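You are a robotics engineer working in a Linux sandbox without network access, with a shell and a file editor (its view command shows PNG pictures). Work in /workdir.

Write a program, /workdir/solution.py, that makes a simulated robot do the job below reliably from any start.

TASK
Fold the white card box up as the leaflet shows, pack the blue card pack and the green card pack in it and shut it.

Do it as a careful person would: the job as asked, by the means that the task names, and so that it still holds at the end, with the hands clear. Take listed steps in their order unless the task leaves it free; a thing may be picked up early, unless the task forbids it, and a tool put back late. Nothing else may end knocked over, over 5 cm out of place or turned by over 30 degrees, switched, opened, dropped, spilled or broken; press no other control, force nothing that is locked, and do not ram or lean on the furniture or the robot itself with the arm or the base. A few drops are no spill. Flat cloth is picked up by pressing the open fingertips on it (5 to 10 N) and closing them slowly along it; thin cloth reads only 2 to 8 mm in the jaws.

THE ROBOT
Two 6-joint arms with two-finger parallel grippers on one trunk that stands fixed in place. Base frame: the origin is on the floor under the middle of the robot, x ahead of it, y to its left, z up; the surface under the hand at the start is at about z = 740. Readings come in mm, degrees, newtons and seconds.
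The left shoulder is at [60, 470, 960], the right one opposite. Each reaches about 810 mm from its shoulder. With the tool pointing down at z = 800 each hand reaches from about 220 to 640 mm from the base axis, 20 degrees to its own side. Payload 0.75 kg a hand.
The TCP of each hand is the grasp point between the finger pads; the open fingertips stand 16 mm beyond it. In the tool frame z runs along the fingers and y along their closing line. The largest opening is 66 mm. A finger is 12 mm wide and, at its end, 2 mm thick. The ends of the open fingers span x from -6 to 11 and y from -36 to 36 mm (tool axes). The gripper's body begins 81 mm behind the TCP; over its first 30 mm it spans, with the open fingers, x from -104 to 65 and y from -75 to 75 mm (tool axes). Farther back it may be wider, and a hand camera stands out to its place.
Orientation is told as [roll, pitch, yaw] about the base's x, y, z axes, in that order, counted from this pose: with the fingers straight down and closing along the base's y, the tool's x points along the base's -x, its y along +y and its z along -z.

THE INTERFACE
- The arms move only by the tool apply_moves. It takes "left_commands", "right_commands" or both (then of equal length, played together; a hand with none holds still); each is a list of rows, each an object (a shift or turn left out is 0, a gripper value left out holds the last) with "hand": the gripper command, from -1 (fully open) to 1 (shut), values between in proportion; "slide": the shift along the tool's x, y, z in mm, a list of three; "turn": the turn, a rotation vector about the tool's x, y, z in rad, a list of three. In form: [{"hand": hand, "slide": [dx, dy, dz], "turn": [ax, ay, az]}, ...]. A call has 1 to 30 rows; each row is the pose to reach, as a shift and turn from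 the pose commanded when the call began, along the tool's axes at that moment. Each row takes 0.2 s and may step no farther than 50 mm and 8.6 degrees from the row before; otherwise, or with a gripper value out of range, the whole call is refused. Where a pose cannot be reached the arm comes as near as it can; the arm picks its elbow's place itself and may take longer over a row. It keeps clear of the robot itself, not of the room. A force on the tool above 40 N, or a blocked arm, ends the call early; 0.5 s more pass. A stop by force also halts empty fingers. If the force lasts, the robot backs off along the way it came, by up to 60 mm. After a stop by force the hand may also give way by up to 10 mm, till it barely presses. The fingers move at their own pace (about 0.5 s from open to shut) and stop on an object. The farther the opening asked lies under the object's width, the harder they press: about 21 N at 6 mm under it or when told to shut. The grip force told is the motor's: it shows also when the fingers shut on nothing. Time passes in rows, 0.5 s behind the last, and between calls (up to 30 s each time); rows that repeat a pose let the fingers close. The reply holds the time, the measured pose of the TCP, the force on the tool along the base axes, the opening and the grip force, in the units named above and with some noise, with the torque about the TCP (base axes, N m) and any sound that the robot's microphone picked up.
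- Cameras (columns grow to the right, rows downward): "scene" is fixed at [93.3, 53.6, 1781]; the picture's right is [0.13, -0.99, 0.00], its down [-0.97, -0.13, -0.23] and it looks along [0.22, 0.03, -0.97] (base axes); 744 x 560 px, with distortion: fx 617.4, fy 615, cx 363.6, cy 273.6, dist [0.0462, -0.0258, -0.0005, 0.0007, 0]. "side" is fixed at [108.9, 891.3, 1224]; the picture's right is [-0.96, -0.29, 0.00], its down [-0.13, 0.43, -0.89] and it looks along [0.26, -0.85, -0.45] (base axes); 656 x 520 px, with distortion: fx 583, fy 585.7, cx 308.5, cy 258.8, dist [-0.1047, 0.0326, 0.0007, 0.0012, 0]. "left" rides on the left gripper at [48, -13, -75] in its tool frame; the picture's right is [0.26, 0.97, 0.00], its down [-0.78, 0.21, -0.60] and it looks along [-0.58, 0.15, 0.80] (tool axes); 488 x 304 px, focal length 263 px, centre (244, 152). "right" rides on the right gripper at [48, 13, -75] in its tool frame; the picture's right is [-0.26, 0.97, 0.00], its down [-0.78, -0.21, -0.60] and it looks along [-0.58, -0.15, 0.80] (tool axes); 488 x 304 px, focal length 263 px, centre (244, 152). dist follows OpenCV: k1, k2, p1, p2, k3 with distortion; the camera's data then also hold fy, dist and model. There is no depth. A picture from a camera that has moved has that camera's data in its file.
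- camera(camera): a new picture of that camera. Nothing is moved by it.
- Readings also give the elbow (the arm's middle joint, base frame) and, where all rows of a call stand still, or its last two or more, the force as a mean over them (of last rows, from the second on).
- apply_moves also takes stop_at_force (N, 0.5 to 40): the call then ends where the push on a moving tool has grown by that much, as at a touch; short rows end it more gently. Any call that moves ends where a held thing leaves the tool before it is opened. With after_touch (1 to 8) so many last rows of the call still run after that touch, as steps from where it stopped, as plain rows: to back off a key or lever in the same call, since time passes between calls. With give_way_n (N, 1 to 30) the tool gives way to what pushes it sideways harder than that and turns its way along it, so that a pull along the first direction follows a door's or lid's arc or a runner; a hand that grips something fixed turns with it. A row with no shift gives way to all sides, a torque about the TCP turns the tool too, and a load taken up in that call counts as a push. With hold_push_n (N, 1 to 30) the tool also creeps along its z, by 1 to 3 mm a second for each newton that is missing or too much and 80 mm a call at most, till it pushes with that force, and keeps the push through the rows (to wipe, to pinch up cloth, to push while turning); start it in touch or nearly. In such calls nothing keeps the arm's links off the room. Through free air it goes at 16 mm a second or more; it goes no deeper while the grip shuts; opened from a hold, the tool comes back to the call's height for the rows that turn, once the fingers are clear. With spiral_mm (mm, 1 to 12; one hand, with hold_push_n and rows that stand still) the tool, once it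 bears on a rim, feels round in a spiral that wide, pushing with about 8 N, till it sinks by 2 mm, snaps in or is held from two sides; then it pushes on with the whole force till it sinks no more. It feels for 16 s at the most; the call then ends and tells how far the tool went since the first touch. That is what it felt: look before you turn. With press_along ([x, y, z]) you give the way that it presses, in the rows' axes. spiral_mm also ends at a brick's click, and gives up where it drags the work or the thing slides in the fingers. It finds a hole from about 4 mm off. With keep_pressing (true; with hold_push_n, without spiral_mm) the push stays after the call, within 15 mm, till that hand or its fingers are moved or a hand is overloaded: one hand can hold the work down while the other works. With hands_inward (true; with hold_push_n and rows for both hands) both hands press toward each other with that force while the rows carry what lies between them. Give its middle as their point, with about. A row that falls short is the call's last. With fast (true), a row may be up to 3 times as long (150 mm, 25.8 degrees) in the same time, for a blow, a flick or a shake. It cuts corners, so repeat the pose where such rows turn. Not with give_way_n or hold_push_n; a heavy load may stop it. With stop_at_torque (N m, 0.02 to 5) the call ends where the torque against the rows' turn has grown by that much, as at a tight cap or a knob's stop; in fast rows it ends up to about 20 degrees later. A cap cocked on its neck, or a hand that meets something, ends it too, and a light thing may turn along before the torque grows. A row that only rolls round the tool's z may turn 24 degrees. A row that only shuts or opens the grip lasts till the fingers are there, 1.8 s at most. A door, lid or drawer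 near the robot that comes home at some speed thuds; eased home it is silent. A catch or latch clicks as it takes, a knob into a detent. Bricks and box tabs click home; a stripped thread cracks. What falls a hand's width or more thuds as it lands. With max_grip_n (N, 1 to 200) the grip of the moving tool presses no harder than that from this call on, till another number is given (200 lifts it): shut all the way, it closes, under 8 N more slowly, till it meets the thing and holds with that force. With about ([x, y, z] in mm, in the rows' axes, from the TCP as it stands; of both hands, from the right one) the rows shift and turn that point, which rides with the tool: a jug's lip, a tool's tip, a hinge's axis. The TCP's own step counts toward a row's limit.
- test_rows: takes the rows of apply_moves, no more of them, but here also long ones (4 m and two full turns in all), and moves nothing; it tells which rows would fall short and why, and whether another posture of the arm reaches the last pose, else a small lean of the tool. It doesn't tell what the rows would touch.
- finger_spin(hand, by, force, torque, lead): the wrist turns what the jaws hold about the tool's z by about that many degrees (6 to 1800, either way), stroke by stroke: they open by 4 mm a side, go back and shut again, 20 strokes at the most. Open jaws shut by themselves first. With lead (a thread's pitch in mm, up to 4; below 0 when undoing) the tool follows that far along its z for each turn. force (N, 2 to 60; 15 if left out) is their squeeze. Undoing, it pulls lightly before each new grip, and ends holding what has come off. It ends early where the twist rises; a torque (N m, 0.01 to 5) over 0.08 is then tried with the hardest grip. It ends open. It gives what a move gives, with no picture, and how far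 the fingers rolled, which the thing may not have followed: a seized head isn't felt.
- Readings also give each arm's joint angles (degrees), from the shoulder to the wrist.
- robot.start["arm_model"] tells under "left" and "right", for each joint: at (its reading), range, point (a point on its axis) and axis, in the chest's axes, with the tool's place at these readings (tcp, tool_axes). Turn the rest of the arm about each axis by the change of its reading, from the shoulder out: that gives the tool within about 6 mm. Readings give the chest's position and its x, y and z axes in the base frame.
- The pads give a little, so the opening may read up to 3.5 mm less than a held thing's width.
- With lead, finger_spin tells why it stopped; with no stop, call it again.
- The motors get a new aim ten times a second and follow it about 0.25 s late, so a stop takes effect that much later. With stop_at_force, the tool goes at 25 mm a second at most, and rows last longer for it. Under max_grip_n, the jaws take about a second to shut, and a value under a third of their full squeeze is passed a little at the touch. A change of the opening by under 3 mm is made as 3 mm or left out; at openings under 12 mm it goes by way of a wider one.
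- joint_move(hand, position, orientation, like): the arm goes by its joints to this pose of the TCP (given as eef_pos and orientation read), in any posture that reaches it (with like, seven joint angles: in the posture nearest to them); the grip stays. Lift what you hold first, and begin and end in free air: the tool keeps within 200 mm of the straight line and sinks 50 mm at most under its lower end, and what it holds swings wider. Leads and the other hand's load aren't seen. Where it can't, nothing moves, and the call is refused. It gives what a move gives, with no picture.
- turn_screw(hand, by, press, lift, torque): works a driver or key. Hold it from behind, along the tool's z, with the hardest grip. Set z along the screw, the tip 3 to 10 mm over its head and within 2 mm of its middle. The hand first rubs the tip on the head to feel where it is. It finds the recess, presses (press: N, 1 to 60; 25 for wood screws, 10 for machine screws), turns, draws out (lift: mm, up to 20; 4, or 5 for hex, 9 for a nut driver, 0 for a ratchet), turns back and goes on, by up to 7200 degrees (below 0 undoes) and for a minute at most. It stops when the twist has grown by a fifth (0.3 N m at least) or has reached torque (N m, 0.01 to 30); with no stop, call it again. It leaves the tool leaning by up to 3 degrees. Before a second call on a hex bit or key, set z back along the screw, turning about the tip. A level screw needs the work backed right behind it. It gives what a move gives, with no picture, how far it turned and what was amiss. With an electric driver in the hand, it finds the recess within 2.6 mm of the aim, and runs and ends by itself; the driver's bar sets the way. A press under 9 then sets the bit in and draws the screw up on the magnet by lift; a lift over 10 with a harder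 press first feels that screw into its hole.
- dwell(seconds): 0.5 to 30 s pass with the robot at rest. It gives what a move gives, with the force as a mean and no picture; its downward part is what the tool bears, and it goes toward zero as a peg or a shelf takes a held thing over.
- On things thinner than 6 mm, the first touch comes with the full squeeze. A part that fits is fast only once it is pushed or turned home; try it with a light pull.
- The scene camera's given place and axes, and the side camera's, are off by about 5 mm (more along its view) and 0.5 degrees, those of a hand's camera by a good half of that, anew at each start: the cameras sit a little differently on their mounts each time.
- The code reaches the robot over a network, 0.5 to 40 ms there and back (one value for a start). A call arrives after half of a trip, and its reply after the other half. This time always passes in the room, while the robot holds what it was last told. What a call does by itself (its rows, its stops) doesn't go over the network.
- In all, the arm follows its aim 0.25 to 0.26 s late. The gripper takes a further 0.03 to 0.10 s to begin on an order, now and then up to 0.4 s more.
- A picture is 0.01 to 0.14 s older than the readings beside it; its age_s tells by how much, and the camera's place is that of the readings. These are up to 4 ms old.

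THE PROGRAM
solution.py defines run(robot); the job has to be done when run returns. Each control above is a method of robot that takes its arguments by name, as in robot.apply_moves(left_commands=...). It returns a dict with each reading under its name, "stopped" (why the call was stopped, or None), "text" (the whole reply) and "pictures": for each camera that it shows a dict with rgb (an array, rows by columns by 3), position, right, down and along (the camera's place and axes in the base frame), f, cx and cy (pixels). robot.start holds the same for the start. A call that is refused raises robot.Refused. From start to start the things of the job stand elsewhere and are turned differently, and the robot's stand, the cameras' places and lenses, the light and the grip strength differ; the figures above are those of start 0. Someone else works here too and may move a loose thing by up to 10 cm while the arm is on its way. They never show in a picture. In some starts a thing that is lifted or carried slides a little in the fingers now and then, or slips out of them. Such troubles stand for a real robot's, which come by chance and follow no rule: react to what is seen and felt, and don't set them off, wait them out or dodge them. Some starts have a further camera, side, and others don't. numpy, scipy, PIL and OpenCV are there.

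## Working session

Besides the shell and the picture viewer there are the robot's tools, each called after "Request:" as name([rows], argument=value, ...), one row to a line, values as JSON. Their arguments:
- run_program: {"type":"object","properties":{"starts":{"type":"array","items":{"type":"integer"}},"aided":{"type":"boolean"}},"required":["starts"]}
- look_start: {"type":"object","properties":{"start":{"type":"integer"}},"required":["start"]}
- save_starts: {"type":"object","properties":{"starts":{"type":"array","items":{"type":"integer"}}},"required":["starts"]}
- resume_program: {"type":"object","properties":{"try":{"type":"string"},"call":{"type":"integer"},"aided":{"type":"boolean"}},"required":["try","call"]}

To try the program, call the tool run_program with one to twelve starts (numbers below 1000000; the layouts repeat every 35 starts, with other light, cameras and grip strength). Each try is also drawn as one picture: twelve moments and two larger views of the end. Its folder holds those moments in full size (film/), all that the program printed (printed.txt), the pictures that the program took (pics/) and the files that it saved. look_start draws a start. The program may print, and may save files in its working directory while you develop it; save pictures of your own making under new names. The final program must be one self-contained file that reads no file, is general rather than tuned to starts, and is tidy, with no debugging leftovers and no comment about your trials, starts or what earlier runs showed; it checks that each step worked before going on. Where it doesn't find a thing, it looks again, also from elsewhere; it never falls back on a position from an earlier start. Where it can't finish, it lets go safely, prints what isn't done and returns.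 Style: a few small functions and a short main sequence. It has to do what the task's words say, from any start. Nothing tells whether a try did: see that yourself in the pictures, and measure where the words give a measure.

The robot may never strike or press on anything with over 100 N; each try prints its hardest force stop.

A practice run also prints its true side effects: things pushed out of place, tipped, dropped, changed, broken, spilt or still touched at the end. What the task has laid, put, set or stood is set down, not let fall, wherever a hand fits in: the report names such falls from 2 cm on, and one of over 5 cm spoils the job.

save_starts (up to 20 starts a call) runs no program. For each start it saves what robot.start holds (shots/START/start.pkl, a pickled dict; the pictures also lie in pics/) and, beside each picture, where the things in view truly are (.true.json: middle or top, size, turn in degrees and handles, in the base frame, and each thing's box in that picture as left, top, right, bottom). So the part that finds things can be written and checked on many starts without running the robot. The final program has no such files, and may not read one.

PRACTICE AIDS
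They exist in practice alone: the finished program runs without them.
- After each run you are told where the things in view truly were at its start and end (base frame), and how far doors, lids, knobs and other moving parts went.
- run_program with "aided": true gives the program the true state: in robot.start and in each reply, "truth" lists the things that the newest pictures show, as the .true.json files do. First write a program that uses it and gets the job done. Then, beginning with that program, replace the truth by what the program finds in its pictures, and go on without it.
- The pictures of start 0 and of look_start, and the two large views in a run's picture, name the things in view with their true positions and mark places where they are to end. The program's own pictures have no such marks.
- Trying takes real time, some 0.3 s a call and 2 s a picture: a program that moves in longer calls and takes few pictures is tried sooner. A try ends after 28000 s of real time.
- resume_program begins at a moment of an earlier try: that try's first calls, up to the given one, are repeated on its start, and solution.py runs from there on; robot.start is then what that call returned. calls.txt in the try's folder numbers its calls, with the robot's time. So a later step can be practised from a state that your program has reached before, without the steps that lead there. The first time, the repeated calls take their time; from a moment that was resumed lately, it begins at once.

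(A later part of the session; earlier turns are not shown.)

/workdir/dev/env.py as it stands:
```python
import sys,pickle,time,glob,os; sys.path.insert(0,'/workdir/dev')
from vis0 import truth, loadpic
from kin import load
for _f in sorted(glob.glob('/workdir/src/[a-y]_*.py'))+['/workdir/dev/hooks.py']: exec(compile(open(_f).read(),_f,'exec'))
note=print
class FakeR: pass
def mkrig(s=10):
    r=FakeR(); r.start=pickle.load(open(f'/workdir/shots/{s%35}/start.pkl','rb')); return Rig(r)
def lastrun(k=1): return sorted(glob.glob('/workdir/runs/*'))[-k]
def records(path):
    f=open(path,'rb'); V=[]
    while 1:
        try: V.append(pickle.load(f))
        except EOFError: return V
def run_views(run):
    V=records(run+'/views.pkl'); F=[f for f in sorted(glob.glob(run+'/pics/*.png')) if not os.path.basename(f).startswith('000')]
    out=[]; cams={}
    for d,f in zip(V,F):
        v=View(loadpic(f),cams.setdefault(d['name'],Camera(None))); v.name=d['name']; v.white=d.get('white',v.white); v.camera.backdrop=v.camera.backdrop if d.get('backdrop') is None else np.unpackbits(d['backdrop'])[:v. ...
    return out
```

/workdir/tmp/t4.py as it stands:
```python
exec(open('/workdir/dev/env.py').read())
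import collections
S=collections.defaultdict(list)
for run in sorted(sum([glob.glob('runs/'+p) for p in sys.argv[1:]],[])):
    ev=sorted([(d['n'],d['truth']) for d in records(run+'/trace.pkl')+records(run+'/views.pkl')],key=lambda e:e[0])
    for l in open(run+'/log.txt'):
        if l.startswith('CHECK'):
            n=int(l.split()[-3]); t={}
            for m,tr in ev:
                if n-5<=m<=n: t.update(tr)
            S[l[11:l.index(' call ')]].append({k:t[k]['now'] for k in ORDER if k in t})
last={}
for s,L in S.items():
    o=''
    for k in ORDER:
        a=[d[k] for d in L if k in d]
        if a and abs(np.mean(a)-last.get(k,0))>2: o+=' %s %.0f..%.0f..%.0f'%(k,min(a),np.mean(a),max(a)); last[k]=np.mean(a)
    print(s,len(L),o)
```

Request:
run_program(starts=[151,152,153,154,155,156,157,158,159,160,161,162], aided=true)

```text
start 151: the program ran to its end; ended at 1034 s after 377 calls; force stops 0; side effects: none; picture: runs/072_start151/film.png
truly, at the start (base frame, mm): white card box middle [443.0, 197.0, 741.0], turned 7.0 degrees; blue card pack middle [300.0, -221.0, 748.0], turned -178.0 degrees; white card box inside top [443.0, 198.0, 743.0], turned 7.0 degrees; green card pack middle [363.0, 566.0, 748.0], turned 0.0 degrees; white card box left front ear middle [341.0, 83.0, 741.0], turned to -0.0 degrees (shut 90.0, open 0.0); white card box lid flap middle [406.0, 489.0, 741.0], turned to 0.0 degrees (shut 90.0, open 0.0); white card box lid middle [418.0, 396.0, 741.0], turned to -0.0 degrees (shut 90.0, open 0.0); white card box left lid wing middle [315.0, 387.0, 741.0], turned to 0.0 degrees (shut 90.0, open 0.0); white card box inner wall middle [464.0, 30.0, 741.0], turned to -0.0 degrees (shut 90.0, open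 0.0); white card box wall top middle [460.0, 62.0, 741.0], turned to -0.0 degrees (shut 90.0, open 0.0); white card box left side middle [329.0, 182.0, 741.0], turned to -0.0 degrees (shut 90.0, open 0.0); white card box right lid wing middle [521.0, 413.0, 741.0], turned to 0.0 degrees (shut 90.0, open 0.0); white card box front wall middle [456.0, 94.0, 741.0], turned to -0.0 degrees (shut 90.0, open 0.0); white card box back wall middle [430.0, 299.0, 741.0], turned to -0.0 degrees (shut 90.0, open 0.0); white card box left back ear middle [316.0, 281.0, 741.0], turned to 0.0 degrees (shut 90.0, open 0.0); white card box right back ear middle [545.0, 310.0, 741.0], turned to 0.0 degrees (shut 90.0, open 0.0)
truly, at the end (base frame, mm): white card box middle [364.0, -17.0, 741.0], turned 0.0 degrees; blue card pack middle [400.0, -13.0, 751.0], turned -90.0 degrees; white card box inside top [364.0, -15.0, 743.0], turned 0.0 degrees; green card pack middle [331.0, -11.0, 751.0], turned -89.0 degrees; corner carton middle [710.0, -355.0, 762.0], turned -94.0 degrees; white card box wall top middle [364.0, -88.0, 799.0], turned to 93.4 degrees (shut 90.0, open 0.0); white card box front wall middle [364.0, -92.0, 771.0], turned to 89.5 degrees (shut 90.0, open 0.0); white card box right front ear middle [422.0, -88.0, 771.0], turned to 89.6 degrees (shut 90.0, open 0.0); white card box inner wall middle [364.0, -84.0, 770.0], turned to 85.9 degrees (shut 90.0, open 0.0); white card box lid flap middle [364.0, -80.0, 773.0], turned to 87.1 degrees (shut 90.0, open 0.0); white card box left front ear middle [307.0, -89.0, 771.0], turned to 89.6 degrees (shut 90.0, open 0.0); wax tin middle [710.0, -250.0, 767.0], turned -79.0 degrees
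truly, parts that move: white card box left front ear turns from 90 (shut) to 0 (open) degrees: -0 at the start, -5.2 to 172 on the way, 89.6 at the end; white card box lid flap turns from 90 (shut) to 0 (open) degrees: 0 at the start, 0 to 118.8 on the way, 87.1 at the end; white card box lid turns from 90 (shut) to 0 (open) degrees: -0 at the start, -2.1 to 91.9 on the way, 91.9 at the end; white card box left lid wing turns from 90 (shut) to 0 (open) degrees: 0 at the start, 0 to 146.9 on the way, 88.1 at the end; white card box inner wall turns from 90 (shut) to 0 (open) degrees: -0 at the start, -0 to 111.8 on the way, 85.9 at the end; white card box wall top turns from 90 (shut) to 0 (open) degrees: -0 at the start, -0.1 to 94.4 on the way, 93.4 at the end; white card box left side turns from 90 (shut) to 0 (open) degrees: -0 at the start, -0 to 137.3 on the way, 89.6 at the end; white card box right lid wing turns from 90 (shut) to 0 (open) degrees: 0 at the start, 0 to 152.9 on the way, 91.1 at the end

start 152: the program ran to its end; ended at 1082 s after 394 calls; force stops 1, the hardest at 40 N; side effects: none; picture: runs/072_start152/film.png
truly, at the start (base frame, mm): white card box middle [338.0, 7.0, 741.0], turned 16.0 degrees; blue card pack middle [333.0, -359.0, 748.0], turned -56.0 degrees; white card box inside top [338.0, 9.0, 743.0], turned 16.0 degrees; green card pack middle [340.0, 435.0, 748.0], turned -60.0 degrees; white card box inner wall middle [385.0, -154.0, 741.0], turned to -0.0 degrees (shut 90.0, open 0.0); white card box wall top middle [376.0, -123.0, 741.0], turned to -0.0 degrees (shut 90.0, open 0.0); white card box front wall middle [367.0, -92.0, 741.0], turned to -0.0 degrees (shut 90.0, open 0.0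); white card box right lid wing middle [380.0, 233.0, 741.0], turned to 0.0 degrees (shut 90.0, open 0.0); white card box right front ear middle [477.0, -56.0, 741.0], turned to -0.0 degrees (shut 90.0, open 0.0); white card box right back ear middle [421.0, 136.0, 741.0], turned to 0.0 degrees (shut 90.0, open 0.0); white card box left front ear middle [256.0, -122.0, 741.0], turned to -0.0 degrees (shut 90.0, open 0.0); white card box lid middle [281.0, 200.0, 741.0], turned to -0.0 degrees (shut 90.0, open 0.0); white card box back wall middle [309.0, 106.0, 741.0], turned to -0.0 degrees (shut 90.0, open 0.0); white card box lid flap middle [255.0, 290.0, 741.0], turned to 0.0 degrees (shut 90.0, open 0.0); white card box right side middle [449.0, 40.0, 741.0], turned to -0.0 degrees (shut 90.0, open 0.0); white card box left side middle [227.0, -26.0, 741.0], turned to -0.0 degrees (shut 90.0, open 0.0)
truly, at the end (base frame, mm): white card box middle [363.0, -15.0, 741.0], turned 0.0 degrees; blue card pack middle [399.0, -11.0, 751.0], turned 90.0 degrees; white card box inside top [363.0, -13.0, 743.0], turned 0.0 degrees; green card pack middle [330.0, -5.0, 751.0], turned -90.0 degrees; corner carton middle [710.0, -455.0, 762.0], turned -94.0 degrees; wax tin middle [710.0, -350.0, 767.0], turned -79.0 degrees; white card box wall top middle [364.0, -86.0, 799.0], turned to 94.0 degrees (shut 90.0, open 0.0); white card box front wall middle [364.0, -89.0, 771.0], turned to 89.5 degrees (shut 90.0, open 0.0); white card box right front ear middle [421.0, -86.0, 771.0], turned to 89.6 degrees (shut 90.0, open 0.0); white card box inner wall middle [364.0, -82.0, 770.0], turned to 85.3 degrees (shut 90.0, open 0.0); white card box lid flap middle [364.0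, -78.0, 776.0], turned to 88.0 degrees (shut 90.0, open 0.0); white card box left front ear middle [306.0, -86.0, 771.0], turned to 89.6 degrees (shut 90.0, open 0.0); chalk tub middle [790.0, 530.0, 777.0], turned -96.0 degrees; staple carton middle [710.0, -240.0, 762.0], turned -103.0 degrees; leaflet middle [676.0, 200.0, 873.0], turned -74.0 degrees
truly, parts that move: white card box inner wall turns from 90 (shut) to 0 (open) degrees: -0 at the start, -0 to 110.8 on the way, 85.3 at the end; white card box wall top turns from 90 (shut) to 0 (open) degrees: -0 at the start, -0.1 to 94.8 on the way, 94 at the end; white card box front wall turns from 90 (shut) to 0 (open) degrees: -0 at the start, -0 to 90.7 on the way, 89.5 at the end; white card box right lid wing turns from 90 (shut) to 0 (open) degrees: 0 at the start, 0 to 155.7 on the way, 92.8 at the end; white card box right front ear turns from 90 (shut) to 0 (open) degrees: -0 at the start, -4.2 to 169.8 on the way, 89.6 at the end; white card box right back ear turns from 90 (shut) to 0 (open) degrees: 0 at the start, -4.2 to 172 on the way, 92 at the end; white card box left front ear turns from 90 (shut) to 0 (open) degrees: -0 at the start, -8.2 to 172 on the way, 89.6 at the end; white card box lid turns from 90 (shut) to 0 (open) degrees: -0 at the start, -2.2 to 91.3 on the way, 91.3 at the end

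start 153: the program ran to its end; ended at 1037 s after 375 calls; force stops 0; side effects: none; picture: runs/072_start153/film.png
truly, at the start (base frame, mm): white card box middle [324.0, 11.0, 741.0], turned 24.0 degrees; blue card pack middle [380.0, -256.0, 748.0], turned -120.0 degrees; white card box inside top [323.0, 12.0, 743.0], turned 24.0 degrees; green card pack middle [404.0, 547.0, 748.0], turned 104.0 degrees; white card box right lid wing middle [336.0, 240.0, 741.0], turned to 0.0 degrees (shut 90.0, open 0.0); white card box right back ear middle [389.0, 149.0, 741.0], turned to 0.0 degrees (shut 90.0, open 0.0); white card box front wall middle [365.0, -84.0, 741.0], turned to -0.0 degrees (shut 90.0, open 0.0); white card box wall top middle [378.0, -113.0, 741.0], turned to -0.0 degrees (shut 90.0, open 0.0); white card box lid middle [242.0, 195.0, 741.0], turned to -0.0 degrees (shut 90.0, open 0.0); white card box inner wall middle [391.0, -143.0, 741.0], turned to -0.0 degrees (shut 90.0, open 0.0); white card box lid flap middle [204.0, 280.0, 741.0], turned to -0.0 degrees (shut 90.0, open 0.0); white card box left front ear middle [258.0, -128.0, 741.0], turned to -0.0 degrees (shut 90.0, open 0.0); white card box left side middle [218.0, -36.0, 741.0], turned to -0.0 degrees (shut 90.0, open 0.0); white card box right front ear middle [470.0, -34.0, 741.0], turned to -0.0 degrees (shut 90.0, open 0.0); white card box back wall middle [282.0, 105.0, 741.0], turned to -0.0 degrees (shut 90.0, open 0.0); white card box right side middle [429.0, 57.0, 741.0], turned to -0.0 degrees (shut 90.0, open 0.0)
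truly, at the end (base frame, mm): white card box middle [354.0, -8.0, 741.0], turned 1.0 degrees; blue card pack middle [393.0, 5.0, 751.0], turned -89.0 degrees; white card box inside top [354.0, -7.0, 743.0], turned 1.0 degrees; green card pack middle [323.0, -2.0, 751.0], turned 92.0 degrees; corner carton middle [660.0, -455.0, 762.0], turned -94.0 degrees; wax tin middle [660.0, -350.0, 767.0], turned -79.0 degrees; chalk tub middle [740.0, 530.0, 777.0], turned -96.0 degrees; staple carton middle [660.0, -240.0, 762.0], turned -103.0 degrees; white card box wall top middle [356.0, -79.0, 799.0], turned to 93.9 degrees (shut 90.0, open 0.0); paste tub middle [760.0, -450.0, 777.0], turned -82.0 degrees; white card box front wall middle [356.0, -83.0, 771.0], turned to 89.5 degrees (shut 90.0, open 0.0); white card box right front ear middle [413.0, -78.0, 771.0], turned to 89.6 degrees (shut 90.0, open 0.0); white card box inner wall middle [356.0, -76.0, 770.0], turned to 85.4 degrees (shut 90.0, open 0.0); white card box left front ear middle [299.0, -81.0, 771.0], turned to 89.6 degrees (shut 90.0, open 0.0); white card box lid flap middle [356.0, -71.0, 773.0], turned to 87.1 degrees (shut 90.0, open 0.0); eyelet carton middle [760.0, -340.0, 762.0], turned -88.0 degrees
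truly, parts that move: white card box right lid wing turns from 90 (shut) to 0 (open) degrees: 0 at the start, 0 to 153.2 on the way, 91.2 at the end; white card box right back ear turns from 90 (shut) to 0 (open) degrees: 0 at the start, -5.9 to 172 on the way, 91.6 at the end; white card box front wall turns from 90 (shut) to 0 (open) degrees: -0 at the start, -0 to 90.6 on the way, 89.5 at the end; white card box wall top turns from 90 (shut) to 0 (open) degrees: -0 at the start, -0.1 to 95.8 on the way, 93.9 at the end; white card box lid turns from 90 (shut) to 0 (open) degrees: -0 at the start, -2.2 to 92.3 on the way, 92.3 at the end; white card box inner wall turns from 90 (shut) to 0 (open) degrees: -0 at the start, -0.1 to 111.3 on the way, 85.4 at the end; white card box lid flap turns from 90 (shut) to 0 (open) degrees: -0 at the start, -0 to 116.2 on the way, 87.1 at the end; white card box left front ear turns from 90 (shut) to 0 (open) degrees: -0 at the start, -8.5 to 172 on the way, 89.6 at the end

start 154: the program ran to its end; ended at 1080 s after 417 calls; force stops 0; side effects: none; picture: runs/072_start154/film.png
truly, at the start (base frame, mm): white card box middle [373.0, 50.0, 741.0], turned 4.0 degrees; blue card pack middle [443.0, -226.0, 748.0], turned -169.0 degrees; white card box inside top [373.0, 52.0, 743.0], turned 4.0 degrees; green card pack middle [346.0, 436.0, 748.0], turned 82.0 degrees; white card box right lid wing middle [463.0, 261.0, 741.0], turned to 0.0 degrees (shut 90.0, open 0.0); white card box lid flap middle [354.0, 344.0, 741.0], turned to 0.0 degrees (shut 90.0, open 0.0); white card box lid middle [360.0, 251.0, 741.0], turned to -0.0 degrees (shut 90.0, open 0.0); white card box right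 back ear middle [482.0, 158.0, 741.0], turned to 0.0 degrees (shut 90.0, open 0.0); white card box back wall middle [366.0, 153.0, 741.0], turned to -0.0 degrees (shut 90.0, open 0.0); white card box left front ear middle [265.0, -57.0, 741.0], turned to -0.0 degrees (shut 90.0, open 0.0); white card box left lid wing middle [256.0, 248.0, 741.0], turned to 0.0 degrees (shut 90.0, open 0.0); white card box front wall middle [380.0, -53.0, 741.0], turned to -0.0 degrees (shut 90.0, open 0.0); white card box wall top middle [382.0, -85.0, 741.0], turned to -0.0 degrees (shut 90.0, open 0.0); white card box left side middle [258.0, 43.0, 741.0], turned to -0.0 degrees (shut 90.0, open 0.0); white card box inner wall middle [384.0, -117.0, 741.0], turned to -0.0 degrees (shut 90.0, open 0.0); leaflet middle [630.0, 108.0, 873.0], turned -85.0 degrees
truly, at the end (base frame, mm): white card box middle [357.0, -7.0, 741.0], turned 0.0 degrees; green card pack middle [324.0, 0.0, 751.0], turned 90.0 degrees; corner carton middle [660.0, -455.0, 762.0], turned -94.0 degrees; wax tin middle [660.0, -350.0, 767.0], turned -79.0 degrees; chalk tub middle [740.0, 530.0, 777.0], turned -96.0 degrees; staple carton middle [660.0, -240.0, 762.0], turned -103.0 degrees; white card box wall top middle [356.0, -78.0, 799.0], turned to 93.1 degrees (shut 90.0, open 0.0); paste tub middle [760.0, -450.0, 777.0], turned -82.0 degrees; white card box front wall middle [356.0, -82.0, 771.0], turned to 89.5 degrees (shut 90.0, open 0.0); white card box inner wall middle [356.0, -75.0, 771.0], turned to 86.2 degrees (shut 90.0, open 0.0); white card box lid flap middle [356.0, -70.0, 774.0], turned to 87.5 degrees (shut 90.0, open 0.0); eyelet carton middle [760.0, -340.0, 762.0], turned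 -88.0 degrees
truly, parts that move: white card box right lid wing turns from 90 (shut) to 0 (open) degrees: 0 at the start, 0 to 153.2 on the way, 91.3 at the end; white card box lid flap turns from 90 (shut) to 0 (open) degrees: 0 at the start, 0 to 115.5 on the way, 87.5 at the end; white card box lid turns from 90 (shut) to 0 (open) degrees: -0 at the start, -2.2 to 91.7 on the way, 91.7 at the end; white card box right back ear turns from 90 (shut) to 0 (open) degrees: 0 at the start, -3.9 to 172 on the way, 92.6 at the end; white card box back wall turns from 90 (shut) to 0 (open) degrees: -0 at the start, -0.9 to 90.5 on the way, 88.1 at the end; white card box left front ear turns from 90 (shut) to 0 (open) degrees: -0 at the start, -8.5 to 172 on the way, 89.6 at the end; white card box left lid wing turns from 90 (shut) to 0 (open) degrees: 0 at the start, 0 to 151.4 on the way, 90 at the end; white card box front wall turns from 90 (shut) to 0 (open) degrees: -0 at the start, -0 to 90.6 on the way, 89.5 at the end

start 155: the program ran to its end; ended at 1080 s after 391 calls; force stops 0; side effects: none; picture: runs/072_start155/film.png
truly, at the start (base frame, mm): white card box middle [282.0, 93.0, 741.0], turned -25.0 degrees; blue card pack middle [356.0, -289.0, 748.0], turned -82.0 degrees; white card box inside top [283.0, 94.0, 743.0], turned -25.0 degrees; green card pack middle [401.0, 470.0, 748.0], turned 3.0 degrees; white card box right front ear middle [345.0, -46.0, 741.0], turned to -0.0 degrees (shut 90.0, open 0.0); white card box lid flap middle [405.0, 361.0, 741.0], turned to 0.0 degrees (shut 90.0, open 0.0); white card box front wall middle [239.0, -1.0, 741.0], turned to -0.0 degrees (shut 90.0, open 0.0);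 white card box wall top middle [226.0, -30.0, 741.0], turned to -0.0 degrees (shut 90.0, open 0.0); white card box inner wall middle [212.0, -59.0, 741.0], turned to -0.0 degrees (shut 90.0, open 0.0); white card box lid middle [366.0, 276.0, 741.0], turned to -0.0 degrees (shut 90.0, open 0.0); white card box left lid wing middle [273.0, 322.0, 741.0], turned to 0.0 degrees (shut 90.0, open 0.0); white card box right side middle [387.0, 45.0, 741.0], turned to -0.0 degrees (shut 90.0, open 0.0); white card box right lid wing middle [462.0, 236.0, 741.0], turned to 0.0 degrees (shut 90.0, open 0.0); white card box back wall middle [325.0, 187.0, 741.0], turned to -0.0 degrees (shut 90.0, open 0.0); white card box left front ear middle [135.0, 50.0, 741.0], turned to -0.0 degrees (shut 90.0, open 0.0); white card box left back ear middle [219.0, 232.0, 741.0], turned to 0.0 degrees (shut 90.0, open 0.0)
truly, at the end (base frame, mm): white card box middle [359.0, -10.0, 741.0], turned 1.0 degrees; blue card pack middle [394.0, -5.0, 751.0], turned -88.0 degrees; white card box inside top [359.0, -8.0, 743.0], turned 1.0 degrees; green card pack middle [327.0, 1.0, 751.0], turned -89.0 degrees; corner carton middle [660.0, -455.0, 762.0], turned -94.0 degrees; wax tin middle [660.0, -350.0, 767.0], turned -79.0 degrees; chalk tub middle [740.0, 530.0, 777.0], turned -96.0 degrees; staple carton middle [660.0, -240.0, 762.0], turned -103.0 degrees; paste tub middle [760.0, -450.0, 777.0], turned -82.0 degrees; white card box wall top middle [360.0, -81.0, 799.0], turned to 93.3 degrees (shut 90.0, open 0.0); white card box front wall middle [360.0, -84.0, 771.0], turned to 89.5 degrees (shut 90.0, open 0.0); white card box right front ear middle [418.0, -79.0, 771.0],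 turned to 89.6 degrees (shut 90.0, open 0.0); white card box inner wall middle [360.0, -77.0, 770.0], turned to 86.0 degrees (shut 90.0, open 0.0); white card box lid flap middle [360.0, -72.0, 773.0], turned to 87.2 degrees (shut 90.0, open 0.0); white card box left front ear middle [303.0, -82.0, 771.0], turned to 89.6 degrees (shut 90.0, open 0.0); eyelet carton middle [760.0, -340.0, 762.0], turned -88.0 degrees
truly, parts that move: white card box right front ear turns from 90 (shut) to 0 (open) degrees: -0 at the start, -5.2 to 172 on the way, 89.6 at the end; white card box lid flap turns from 90 (shut) to 0 (open) degrees: 0 at the start, 0 to 114.9 on the way, 87.2 at the end; white card box front wall turns from 90 (shut) to 0 (open) degrees: -0 at the start, -0 to 90.7 on the way, 89.5 at the end; white card box wall top turns from 90 (shut) to 0 (open) degrees: -0 at the start, -0.1 to 94.1 on the way, 93.3 at the end; white card box inner wall turns from 90 (shut) to 0 (open) degrees: -0 at the start, -0.1 to 111.6 on the way, 86 at the end; white card box lid turns from 90 (shut) to 0 (open) degrees: -0 at the start, -2.1 to 92.2 on the way, 92.2 at the end; white card box left lid wing turns from 90 (shut) to 0 (open) degrees: 0 at the start, 0 to 148.8 on the way, 88.5 at the end; white card box right side turns from 90 (shut) to 0 (open) degrees: -0 at the start, -0 to 137.3 on the way, 89.6 at the end

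start 156: the program ran to its end; ended at 1061 s after 404 calls; force stops 0; side effects: none; picture: runs/072_start156/film.png
truly, at the start (base frame, mm): white card box middle [353.0, 144.0, 741.0], turned -11.0 degrees; blue card pack middle [463.0, -277.0, 748.0], turned 121.0 degrees; white card box inside top [353.0, 145.0, 743.0], turned -11.0 degrees; green card pack middle [304.0, 498.0, 748.0], turned 41.0 degrees; white card box lid flap middle [408.0, 433.0, 741.0], turned to 0.0 degrees (shut 90.0, open 0.0); white card box lid middle [391.0, 341.0, 741.0], turned to -0.0 degrees (shut 90.0, open 0.0); white card box left lid wing middle [289.0, 364.0, 741.0], turned to 0.0 degrees (shut 90.0, open 0.0); white card box right lid wing middle [494.0, 325.0, 741.0], turned to 0.0 degrees (shut 90.0, open 0.0); white card box back wall middle [372.0, 245.0, 741.0], turned to -0.0 degrees (shut 90.0, open 0.0); white card box left back ear middle [258.0, 264.0, 741.0], turned to 0.0 degrees (shut 90.0, open 0.0); white card box right back ear middle [485.0, 220.0, 741.0], turned to 0.0 degrees (shut 90.0, open 0.0); white card box inner wall middle [321.0, -21.0, 741.0], turned to -0.0 degrees (shut 90.0, open 0.0); white card box wall top middle [327.0, 10.0, 741.0], turned to -0.0 degrees (shut 90.0, open 0.0); white card box front wall middle [333.0, 42.0, 741.0], turned to -0.0 degrees (shut 90.0, open 0.0); white card box left front ear middle [221.0, 67.0, 741.0], turned to -0.0 degrees (shut 90.0, open 0.0); white card box right front ear middle [448.0, 24.0, 741.0], turned to -0.0 degrees (shut 90.0, open 0.0)
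truly, at the end (base frame, mm): white card box middle [356.0, -15.0, 741.0], turned 0.0 degrees; green card pack middle [323.0, -7.0, 751.0], turned -89.0 degrees; corner carton middle [710.0, -405.0, 762.0], turned -94.0 degrees; wax tin middle [710.0, -300.0, 767.0], turned -79.0 degrees; white card box wall top middle [356.0, -86.0, 799.0], turned to 93.5 degrees (shut 90.0, open 0.0); white card box front wall middle [356.0, -89.0, 771.0], turned to 89.5 degrees (shut 90.0, open 0.0); white card box inner wall middle [356.0, -82.0, 770.0], turned to 85.8 degrees (shut 90.0, open 0.0); white card box lid flap middle [356.0, -77.0, 775.0], turned to 87.7 degrees (shut 90.0, open 0.0); chalk tub middle [790.0, 580.0, 777.0], turned -96.0 degrees
truly, parts that move: white card box lid flap turns from 90 (shut) to 0 (open) degrees: 0 at the start, 0 to 119.3 on the way, 87.7 at the end; white card box lid turns from 90 (shut) to 0 (open) degrees: -0 at the start, -2.2 to 91.3 on the way, 91.3 at the end; white card box left lid wing turns from 90 (shut) to 0 (open) degrees: 0 at the start, 0 to 150 on the way, 89.3 at the end; white card box right lid wing turns from 90 (shut) to 0 (open) degrees: 0 at the start, 0 to 150.9 on the way, 89.9 at the end; white card box back wall turns from 90 (shut) to 0 (open) degrees: -0 at the start, -1.1 to 90.5 on the way, 88.7 at the end; white card box left back ear turns from 90 (shut) to 0 (open) degrees: 0 at the start, -7.7 to 172 on the way, 94 at the end; white card box right back ear turns from 90 (shut) to 0 (open) degrees: 0 at the start, -6.2 to 172 on the way, 92.3 at the end; white card box inner wall turns from 90 (shut) to 0 (open) degrees: -0 at the start, -0 to 110.6 on the way, 85.8 at the end

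start 157: the program ran to its end; ended at 1088 s after 421 calls; force stops 0; side effects: none; picture: runs/072_start157/film.png
truly, at the start (base frame, mm): white card box middle [370.0, 29.0, 741.0], turned -24.0 degrees; blue card pack middle [483.0, -287.0, 748.0], turned -96.0 degrees; white card box inside top [370.0, 31.0, 743.0], turned -24.0 degrees; green card pack middle [373.0, 426.0, 748.0], turned 54.0 degrees; white card box lid flap middle [491.0, 298.0, 741.0], turned to 0.0 degrees (shut 90.0, open 0.0); white card box left lid wing middle [359.0, 258.0, 741.0], turned to 0.0 degrees (shut 90.0, open 0.0); white card box lid middle [452.0, 213.0, 741.0], turned to -0.0 degrees (shut 90.0, open 0.0); white card box right lid wing middle [549.0, 173.0, 741.0], turned to 0.0 degrees (shut 90.0, open 0.0); white card box back wall middle [412.0, 123.0, 741.0], turned to -0.0 degrees (shut 90.0, open 0.0); white card box left back ear middle [306.0, 168.0, 741.0], turned to 0.0 degrees (shut 90.0, open 0.0); white card box wall top middle [314.0, -95.0, 741.0], turned to -0.0 degrees (shut 90.0, open 0.0); white card box inner wall middle [301.0, -124.0, 741.0], turned to -0.0 degrees (shut 90.0, open 0.0); white card box front wall middle [327.0, -65.0, 741.0], turned to -0.0 degrees (shut 90.0, open 0.0); leaflet middle [711.0, 197.0, 873.0], turned -87.0 degrees; white card box left front ear middle [223.0, -15.0, 741.0], turned to -0.0 degrees (shut 90.0, open 0.0); white card box right back ear middle [516.0, 73.0, 741.0], turned to 0.0 degrees (shut 90.0, open 0.0)
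truly, at the end (base frame, mm): green card pack middle [321.0, -11.0, 751.0], turned -89.0 degrees; white card box wall top middle [355.0, -86.0, 799.0], turned to 94.2 degrees (shut 90.0, open 0.0); white card box front wall middle [355.0, -89.0, 771.0], turned to 89.5 degrees (shut 90.0, open 0.0); corner carton middle [760.0, -455.0, 762.0], turned -94.0 degrees; white card box inner wall middle [355.0, -82.0, 770.0], turned to 85.1 degrees (shut 90.0, open 0.0); white card box lid flap middle [355.0, -78.0, 778.0], turned to 88.7 degrees (shut 90.0, open 0.0); wax tin middle [760.0, -350.0, 767.0], turned -79.0 degrees
truly, parts that move: white card box lid flap turns from 90 (shut) to 0 (open) degrees: 0 at the start, -0.5 to 118.7 on the way, 88.7 at the end; white card box left lid wing turns from 90 (shut) to 0 (open) degrees: 0 at the start, 0 to 150.6 on the way, 89.6 at the end; white card box lid turns from 90 (shut) to 0 (open) degrees: -0 at the start, -2.2 to 90.5 on the way, 90.5 at the end; white card box right lid wing turns from 90 (shut) to 0 (open) degrees: 0 at the start, 0 to 154.8 on the way, 92.2 at the end; white card box back wall turns from 90 (shut) to 0 (open) degrees: -0 at the start, -0.5 to 90.5 on the way, 89.8 at the end; white card box left back ear turns from 90 (shut) to 0 (open) degrees: 0 at the start, -8.2 to 172 on the way, 94.5 at the end; white card box wall top turns from 90 (shut) to 0 (open) degrees: -0 at the start, -0.1 to 94.5 on the way, 94.2 at the end; white card box inner wall turns from 90 (shut) to 0 (open) degrees: -0 at the start, -0.1 to 108.1 on the way, 85.1 at the end

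start 158: the program ran to its end; ended at 1042 s after 403 calls; force stops 0; side effects: none; picture: runs/072_start158/film.png
truly, at the start (base frame, mm): white card box middle [282.0, 109.0, 741.0], turned -26.0 degrees; blue card pack middle [354.0, -200.0, 748.0], turned 105.0 degrees; white card box inside top [283.0, 111.0, 743.0], turned -26.0 degrees; green card pack middle [481.0, 505.0, 748.0], turned -67.0 degrees; white card box lid flap middle [412.0, 374.0, 741.0], turned to 0.0 degrees (shut 90.0, open 0.0); white card box lid middle [371.0, 290.0, 741.0], turned to -0.0 degrees (shut 90.0, open 0.0); white card box right lid wing middle [466.0, 247.0, 741.0], turned to 0.0 degrees (shut 90.0, open 0.0); white card box left lid wing middle [279.0, 339.0, 741.0], turned to 0.0 degrees (shut 90.0, open 0.0); white card box back wall middle [327.0, 202.0, 741.0], turned to -0.0 degrees (shut 90.0, open 0.0); leaflet middle [657.0, 202.0, 873.0], turned -82.0 degrees; white card box right back ear middle [430.0, 148.0, 741.0], turned to 0.0 degrees (shut 90.0, open 0.0); white card box right front ear middle [341.0, -31.0, 741.0], turned to -0.0 degrees (shut 90.0, open 0.0); white card box front wall middle [236.0, 17.0, 741.0], turned to -0.0 degrees (shut 90.0, open 0.0); white card box wall top middle [222.0, -12.0, 741.0], turned to -0.0 degrees (shut 90.0, open 0.0); white card box inner wall middle [208.0, -41.0, 741.0], turned to -0.0 degrees (shut 90.0, open 0.0); white card box left back ear middle [223.0, 250.0, 741.0], turned to 0.0 degrees (shut 90.0, open 0.0)
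truly, at the end (base frame, mm): green card pack middle [324.0, 1.0, 751.0], turned -90.0 degrees; corner carton middle [660.0, -405.0, 762.0], turned -94.0 degrees; wax tin middle [660.0, -300.0, 767.0], turned -79.0 degrees; chalk tub middle [740.0, 580.0, 777.0], turned -96.0 degrees; white card box wall top middle [354.0, -78.0, 799.0], turned to 94.1 degrees (shut 90.0, open 0.0); paste tub middle [760.0, -400.0, 777.0], turned -82.0 degrees; white card box front wall middle [354.0, -81.0, 771.0], turned to 89.5 degrees (shut 90.0, open 0.0); white card box inner wall middle [354.0, -74.0, 770.0], turned to 85.2 degrees (shut 90.0, open 0.0); white card box lid flap middle [354.0, -70.0, 776.0], turned to 88.2 degrees (shut 90.0, open 0.0); staple carton middle [660.0, -190.0, 762.0], turned -103.0 degrees; leaflet middle [657.0, 202.0, 873.0], turned -82.0 degrees
truly, parts that move: white card box lid flap turns from 90 (shut) to 0 (open) degrees: 0 at the start, 0 to 118.3 on the way, 88.2 at the end; white card box lid turns from 90 (shut) to 0 (open) degrees: -0 at the start, -2.2 to 91.4 on the way, 91.4 at the end; white card box right lid wing turns from 90 (shut) to 0 (open) degrees: 0 at the start, 0 to 146.6 on the way, 88.2 at the end; white card box left lid wing turns from 90 (shut) to 0 (open) degrees: 0 at the start, 0 to 152.3 on the way, 90.6 at the end; white card box back wall turns from 90 (shut) to 0 (open) degrees: -0 at the start, -0.2 to 90.5 on the way, 88.3 at the end; white card box right back ear turns from 90 (shut) to 0 (open) degrees: 0 at the start, -5.6 to 172 on the way, 92.7 at the end; white card box right front ear turns from 90 (shut) to 0 (open) degrees: -0 at the start, -5.7 to 170.3 on the way, 89.6 at the end; white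 card box front wall turns from 90 (shut) to 0 (open) degrees: -0 at the start, -0 to 90.7 on the way, 89.5 at the end

start 159: the program ran to its end; ended at 1077 s after 417 calls; force stops 0; side effects: none; picture: runs/072_start159/film.png
truly, at the start (base frame, mm): white card box middle [332.0, 73.0, 741.0], turned 32.0 degrees; blue card pack middle [307.0, -254.0, 748.0], turned -117.0 degrees; white card box inside top [331.0, 74.0, 743.0], turned 32.0 degrees; green card pack middle [472.0, 370.0, 748.0], turned -110.0 degrees; white card box front wall middle [387.0, -15.0, 741.0], turned to -0.0 degrees (shut 90.0, open 0.0); white card box wall top middle [405.0, -42.0, 741.0], turned to -0.0 degrees (shut 90.0, open 0.0); white card box left front ear middle [288.0, -73.0, 741.0], turned to -0.0 degrees (shut 90.0, open 0.0); white card box inner wall middle [421.0, -69.0, 741.0], turned to -0.0 degrees (shut 90.0, open 0.0); white card box left side middle [234.0, 11.0, 741.0], turned to -0.0 degrees (shut 90.0, open 0.0); white card box right front ear middle [483.0, 50.0, 741.0], turned to -0.0 degrees (shut 90.0, open 0.0); white card box right lid wing middle [311.0, 302.0, 741.0], turned to 0.0 degrees (shut 90.0, open 0.0); white card box right back ear middle [377.0, 219.0, 741.0], turned to 0.0 degrees (shut 90.0, open 0.0); white card box right side middle [430.0, 134.0, 741.0], turned to -0.0 degrees (shut 90.0, open 0.0); white card box back wall middle [277.0, 160.0, 741.0], turned to -0.0 degrees (shut 90.0, open 0.0); white card box left back ear middle [181.0, 96.0, 741.0], turned to 0.0 degrees (shut 90.0, open 0.0); white card box lid middle [225.0, 243.0, 741.0], turned to -0.0 degrees (shut 90.0, open 0.0)
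truly, at the end (base frame, mm): green card pack middle [322.0, -8.0, 751.0], turned -90.0 degrees; corner carton middle [660.0, -455.0, 762.0], turned -94.0 degrees; wax tin middle [660.0, -350.0, 767.0], turned -79.0 degrees; chalk tub middle [740.0, 530.0, 777.0], turned -96.0 degrees; staple carton middle [660.0, -240.0, 762.0], turned -103.0 degrees; white card box wall top middle [354.0, -87.0, 799.0], turned to 94.4 degrees (shut 90.0, open 0.0); paste tub middle [760.0, -450.0, 777.0], turned -82.0 degrees; white card box front wall middle [354.0, -90.0, 771.0], turned to 89.5 degrees (shut 90.0, open 0.0); white card box inner wall middle [354.0, -83.0, 770.0], turned to 84.9 degrees (shut 90.0, open 0.0); white card box lid flap middle [354.0, -78.0, 775.0], turned to 87.8 degrees (shut 90.0, open 0.0); eyelet carton middle [760.0, -340.0, 762.0], turned -88.0 degrees
truly, parts that move: white card box front wall turns from 90 (shut) to 0 (open) degrees: -0 at the start, -0 to 90.7 on the way, 89.5 at the end; white card box wall top turns from 90 (shut) to 0 (open) degrees: -0 at the start, -0.1 to 96.6 on the way, 94.4 at the end; white card box left front ear turns from 90 (shut) to 0 (open) degrees: -0 at the start, -8.3 to 172 on the way, 89.6 at the end; white card box inner wall turns from 90 (shut) to 0 (open) degrees: -0 at the start, -0.1 to 110.3 on the way, 84.9 at the end; white card box left side turns from 90 (shut) to 0 (open) degrees: -0 at the start, -0 to 138.8 on the way, 89.7 at the end; white card box right front ear turns from 90 (shut) to 0 (open) degrees: -0 at the start, -4.5 to 171 on the way, 89.6 at the end; white card box right lid wing turns from 90 (shut) to 0 (open) degrees: 0 at the start, 0 to 150.9 on the way, 89.9 at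 the end; white card box right back ear turns from 90 (shut) to 0 (open) degrees: 0 at the start, -4.5 to 172 on the way, 92.2 at the end

start 160: the program ran to its end; ended at 1064 s after 385 calls; force stops 0; side effects: none; picture: runs/072_start160/film.png
truly, at the start (base frame, mm): white card box middle [296.0, 84.0, 741.0], turned -30.0 degrees; blue card pack middle [486.0, -157.0, 748.0], turned -69.0 degrees; white card box inside top [297.0, 85.0, 743.0], turned -30.0 degrees; green card pack middle [349.0, 510.0, 748.0], turned -92.0 degrees; white card box left lid wing middle [309.0, 313.0, 741.0], turned to 0.0 degrees (shut 90.0, open 0.0); white card box lid middle [397.0, 258.0, 741.0], turned to -0.0 degrees (shut 90.0, open 0.0); white card box lid flap middle [444.0, 338.0, 741.0], turned to 0.0 degrees (shut 90.0, open 0.0); white card box left back ear middle [247.0, 229.0, 741.0], turned to 0.0 degrees (shut 90.0, open 0.0); white card box right front ear middle [345.0, -61.0, 741.0], turned to -0.0 degrees (shut 90.0, open 0.0); white card box back wall middle [348.0, 173.0, 741.0], turned to -0.0 degrees (shut 90.0, open 0.0); white card box right side middle [396.0, 26.0, 741.0], turned to -0.0 degrees (shut 90.0, open 0.0); white card box front wall middle [244.0, -5.0, 741.0], turned to -0.0 degrees (shut 90.0, open 0.0); white card box right lid wing middle [489.0, 208.0, 741.0], turned to 0.0 degrees (shut 90.0, open 0.0); white card box wall top middle [227.0, -33.0, 741.0], turned to -0.0 degrees (shut 90.0, open 0.0); white card box inner wall middle [211.0, -61.0, 741.0], turned to -0.0 degrees (shut 90.0, open 0.0); white card box right back ear middle [446.0, 112.0, 741.0], turned to 0.0 degrees (shut 90.0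, open 0.0)
truly, at the end (base frame, mm): white card box middle [351.0, -12.0, 741.0], turned -1.0 degrees; blue card pack middle [391.0, 1.0, 751.0], turned -90.0 degrees; white card box inside top [351.0, -10.0, 743.0], turned -1.0 degrees; green card pack middle [320.0, -2.0, 751.0], turned -91.0 degrees; corner carton middle [660.0, -405.0, 762.0], turned -94.0 degrees; wax tin middle [660.0, -300.0, 767.0], turned -79.0 degrees; chalk tub middle [740.0, 580.0, 777.0], turned -96.0 degrees; white card box wall top middle [350.0, -83.0, 799.0], turned to 93.7 degrees (shut 90.0, open 0.0); white card box front wall middle [350.0, -86.0, 771.0], turned to 89.5 degrees (shut 90.0, open 0.0); white card box right front ear middle [408.0, -84.0, 771.0], turned to 89.6 degrees (shut 90.0, open 0.0); paste tub middle [760.0, -400.0, 777.0], turned -82.0 degrees; white card box inner wall middle [350.0, -79.0, 770.0], turned to 85.6 degrees (shut 90.0, open 0.0); white card box lid flap middle [350.0, -75.0, 774.0], turned to 87.5 degrees (shut 90.0, open 0.0); staple carton middle [660.0, -190.0, 762.0], turned -103.0 degrees
truly, parts that move: white card box left lid wing turns from 90 (shut) to 0 (open) degrees: 0 at the start, 0 to 148 on the way, 88.2 at the end; white card box lid turns from 90 (shut) to 0 (open) degrees: -0 at the start, -2.1 to 91.6 on the way, 91.6 at the end; white card box lid flap turns from 90 (shut) to 0 (open) degrees: 0 at the start, 0 to 120 on the way, 87.5 at the end; white card box left back ear turns from 90 (shut) to 0 (open) degrees: 0 at the start, -6.7 to 172 on the way, 93.7 at the end; white card box right front ear turns from 90 (shut) to 0 (open) degrees: -0 at the start, -7.4 to 168.2 on the way, 89.6 at the end; white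 card box back wall turns from 90 (shut) to 0 (open) degrees: -0 at the start, -1.3 to 90.5 on the way, 88.5 at the end; white card box right side turns from 90 (shut) to 0 (open) degrees: -0 at the start, -0 to 138.3 on the way, 89.6 at the end; white card box front wall turns from 90 (shut) to 0 (open) degrees: -0 at the start, -0 to 90.6 on the way, 89.5 at the end

start 161: the program ran to its end; ended at 1071 s after 389 calls; force stops 0; side effects: none; picture: runs/072_start161/film.png
truly, at the start (base frame, mm): white card box middle [411.0, 89.0, 741.0], turned 34.0 degrees; blue card pack middle [450.0, -309.0, 748.0], turned -136.0 degrees; white card box inside top [410.0, 90.0, 743.0], turned 34.0 degrees; green card pack middle [500.0, 509.0, 748.0], turned 2.0 degrees; white card box left front ear middle [372.0, -59.0, 741.0], turned to -0.0 degrees (shut 90.0, open 0.0); white card box left side middle [315.0, 24.0, 741.0], turned to -0.0 degrees (shut 90.0, open 0.0); white card box front wall middle [469.0, 4.0, 741.0], turned to -0.0 degrees (shut 90.0, open 0.0); white card box wall top middle [487.0, -23.0, 741.0], turned to -0.0 degrees (shut 90.0, open 0.0); white card box inner wall middle [505.0, -49.0, 741.0], turned to -0.0 degrees (shut 90.0, open 0.0); white card box back wall middle [353.0, 174.0, 741.0], turned to -0.0 degrees (shut 90.0, open 0.0); white card box lid middle [297.0, 255.0, 741.0], turned to -0.0 degrees (shut 90.0, open 0.0); white card box right lid wing middle [381.0, 317.0, 741.0], turned to 0.0 degrees (shut 90.0, open 0.0); white card box right back ear middle [450.0, 237.0, 741.0], turned to 0.0 degrees (shut 90.0, open 0.0); white card box left back ear middle [259.0, 107.0, 741.0], turned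 to 0.0 degrees (shut 90.0, open 0.0); white card box left lid wing middle [210.0, 199.0, 741.0], turned to 0.0 degrees (shut 90.0, open 0.0); white card box lid flap middle [245.0, 332.0, 741.0], turned to 0.0 degrees (shut 90.0, open 0.0)
truly, at the end (base frame, mm): white card box middle [356.0, -12.0, 741.0], turned 1.0 degrees; blue card pack middle [394.0, -8.0, 751.0], turned -89.0 degrees; white card box inside top [356.0, -10.0, 743.0], turned 1.0 degrees; green card pack middle [324.0, -3.0, 751.0], turned -88.0 degrees; white card box wall top middle [357.0, -83.0, 799.0], turned to 93.1 degrees (shut 90.0, open 0.0); corner carton middle [760.0, -455.0, 762.0], turned -94.0 degrees; white card box front wall middle [357.0, -86.0, 771.0], turned to 89.5 degrees (shut 90.0, open 0.0); white card box right front ear middle [415.0, -81.0, 771.0], turned to 89.6 degrees (shut 90.0, open 0.0); white card box inner wall middle [357.0, -79.0, 771.0], turned to 86.2 degrees (shut 90.0, open 0.0); white card box left front ear middle [300.0, -84.0, 771.0], turned to 89.6 degrees (shut 90.0, open 0.0); wax tin middle [760.0, -350.0, 767.0], turned -79.0 degrees; white card box lid flap middle [357.0, -75.0, 773.0], turned to 87.2 degrees (shut 90.0, open 0.0)
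truly, parts that move: white card box left front ear turns from 90 (shut) to 0 (open) degrees: -0 at the start, -7.5 to 172 on the way, 89.6 at the end; white card box left side turns from 90 (shut) to 0 (open) degrees: -0 at the start, -0 to 138.4 on the way, 89.5 at the end; white card box front wall turns from 90 (shut) to 0 (open) degrees: -0 at the start, -0 to 90.6 on the way, 89.5 at the end; white card box wall top turns from 90 (shut) to 0 (open) degrees: -0 at the start, -0.1 to 94.2 on the way, 93.1 at the end; white card box inner wall turns from 90 (shut) to 0 (open) degrees: -0 at the start, -0 to 111.2 on the way, 86.2 at the end; white card box back wall turns from 90 (shut) to 0 (open) degrees: -0 at the start, -0.8 to 90.5 on the way, 88.7 at the end; white card box lid turns from 90 (shut) to 0 (open) degrees: -0 at the start, -2.2 to 91.9 on the way, 91.9 at the end; white card box right lid wing turns from 90 (shut) to 0 (open) degrees: 0 at the start, 0 to 149.3 on the way, 88.9 at the end

start 162: the program ran to its end; ended at 1063 s after 382 calls; force stops 0; side effects: none; picture: runs/072_start162/film.png
truly, at the start (base frame, mm): white card box middle [389.0, -7.0, 741.0], turned -10.0 degrees; blue card pack middle [336.0, -261.0, 748.0], turned 146.0 degrees; white card box inside top [390.0, -5.0, 743.0], turned -10.0 degrees; green card pack middle [461.0, 477.0, 748.0], turned 54.0 degrees; white card box front wall middle [372.0, -108.0, 741.0], turned to -0.0 degrees (shut 90.0, open 0.0); white card box wall top middle [366.0, -140.0, 741.0], turned to -0.0 degrees (shut 90.0, open 0.0); white card box left lid wing middle [322.0, 213.0, 741.0], turned to 0.0 degrees (shut 90.0, open 0.0); white card box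 inner wall middle [361.0, -172.0, 741.0], turned to -0.0 degrees (shut 90.0, open 0.0); white card box left front ear middle [258.0, -85.0, 741.0], turned to -0.0 degrees (shut 90.0, open 0.0); white card box lid middle [424.0, 192.0, 741.0], turned to -0.0 degrees (shut 90.0, open 0.0); white card box lid flap middle [440.0, 284.0, 741.0], turned to 0.0 degrees (shut 90.0, open 0.0); white card box left back ear middle [293.0, 112.0, 741.0], turned to 0.0 degrees (shut 90.0, open 0.0); white card box left side middle [275.0, 13.0, 741.0], turned to -0.0 degrees (shut 90.0, open 0.0); white card box back wall middle [407.0, 95.0, 741.0], turned to -0.0 degrees (shut 90.0, open 0.0); white card box right front ear middle [486.0, -125.0, 741.0], turned to -0.0 degrees (shut 90.0, open 0.0); white card box right lid wing middle [527.0, 177.0, 741.0], turned to 0.0 degrees (shut 90.0, open 0.0)
truly, at the end (base frame, mm): white card box middle [349.0, -10.0, 741.0], turned 1.0 degrees; blue card pack middle [388.0, -4.0, 751.0], turned -88.0 degrees; white card box inside top [349.0, -9.0, 743.0], turned 1.0 degrees; green card pack middle [317.0, -7.0, 751.0], turned -89.0 degrees; white card box wall top middle [351.0, -81.0, 799.0], turned to 94.3 degrees (shut 90.0, open 0.0); white card box front wall middle [351.0, -85.0, 771.0], turned to 89.5 degrees (shut 90.0, open 0.0); corner carton middle [760.0, -455.0, 762.0], turned -94.0 degrees; white card box right front ear middle [408.0, -80.0, 771.0], turned to 89.6 degrees (shut 90.0, open 0.0); white card box inner wall middle [351.0, -78.0, 770.0], turned to 85.0 degrees (shut 90.0, open 0.0); white card box lid flap middle [351.0, -73.0, 775.0], turned to 87.8 degrees (shut 90.0, open 0.0); white card box left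 front ear middle [293.0, -82.0, 771.0], turned to 89.6 degrees (shut 90.0, open 0.0); wax tin middle [760.0, -350.0, 767.0], turned -79.0 degrees
truly, parts that move: white card box front wall turns from 90 (shut) to 0 (open) degrees: -0 at the start, -0 to 90.7 on the way, 89.5 at the end; white card box wall top turns from 90 (shut) to 0 (open) degrees: -0 at the start, -0.1 to 97.7 on the way, 94.3 at the end; white card box left lid wing turns from 90 (shut) to 0 (open) degrees: 0 at the start, 0 to 148.2 on the way, 88.2 at the end; white card box inner wall turns from 90 (shut) to 0 (open) degrees: -0 at the start, -0 to 109.8 on the way, 85 at the end; white card box left front ear turns from 90 (shut) to 0 (open) degrees: -0 at the start, -9.6 to 172 on the way, 89.6 at the end; white card box lid turns from 90 (shut) to 0 (open) degrees: -0 at the start, -0.3 to 91.5 on the way, 91.5 at the end; white card box lid flap turns from 90 (shut) to 0 (open) degrees: 0 at the start, 0 to 120.6 on the way, 87.8 at the end; white card box left back ear turns from 90 (shut) to 0 (open) degrees: 0 at the start, -9.6 to 172 on the way, 94.2 at the end
```

```bash
cd /workdir && dev/log.sh '' 'RETRY|FAIL|!!' | grep -v "click, click" | grep -v ^checkp | cut -c1-220 | head -60; python3 tmp/t4.py '072_*'; grep -h -A1 "heard: click" runs/072*/log.txt | grep -oE "press [0-9]+|pinch|seated|down" | sort | uniq -c
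```

```text
===== runs/072_start151
===== runs/072_start152
 !! call 54 ['stopped in row 3 (left hand): the force on the tool passed its limit at 40 N (the readings are from after the stop); the commanded pose is now the measured one']
RETRY stopped in row 3 (left hand): the force on the tool passed its limit at 40 N (the readings are from after the stop); the commanded pose is now the measured one ['far side']
===== runs/072_start153
===== runs/072_start154
===== runs/072_start155
===== runs/072_start156
===== runs/072_start157
===== runs/072_start158
===== runs/072_start159
===== runs/072_start160
===== runs/072_start161
===== runs/072_start162
calibrated 12 
raise the far side 12  SF 81..81..82
raise the near side 12  SN 81..82..83
fold the back ears in 12  SF 72..72..74 SN 68..70..73 eFB 87..88..89 eNB 89..90..90
fold the front ears in 12  SN 71..73..76 eFF 86..87..88 eNF 89..89..90
raise the front 12  SF 82..82..83 SN 82..82..83 F 51..51..51 rim 22..23..24
roll the front in and lock it 12  SF 89..89..90 SN 89..90..91 eFF 90..90..90 eNB 76..87..90 F 90..90..90 rim 91..94..95 in 84..86..89
square the back ears 12  eFB 92..93..94 eNB 94..94..95
raise the back 12  B 29..29..30
lay the lid open 12  B -0..0..0
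fold the far wing in 12  B 2..3..3 wF 87..91..93
fold the near wing in 12  wN 88..89..91
fold the flap in 12  B 6..7..8 flap 66..68..71
pack the blue pack 12 
pack the green pack 12 
shut the lid 12  B 88..89..90 lid 90..91..92 flap 87..88..89
      9 press 14
      1 press 22
      2 press 28
```

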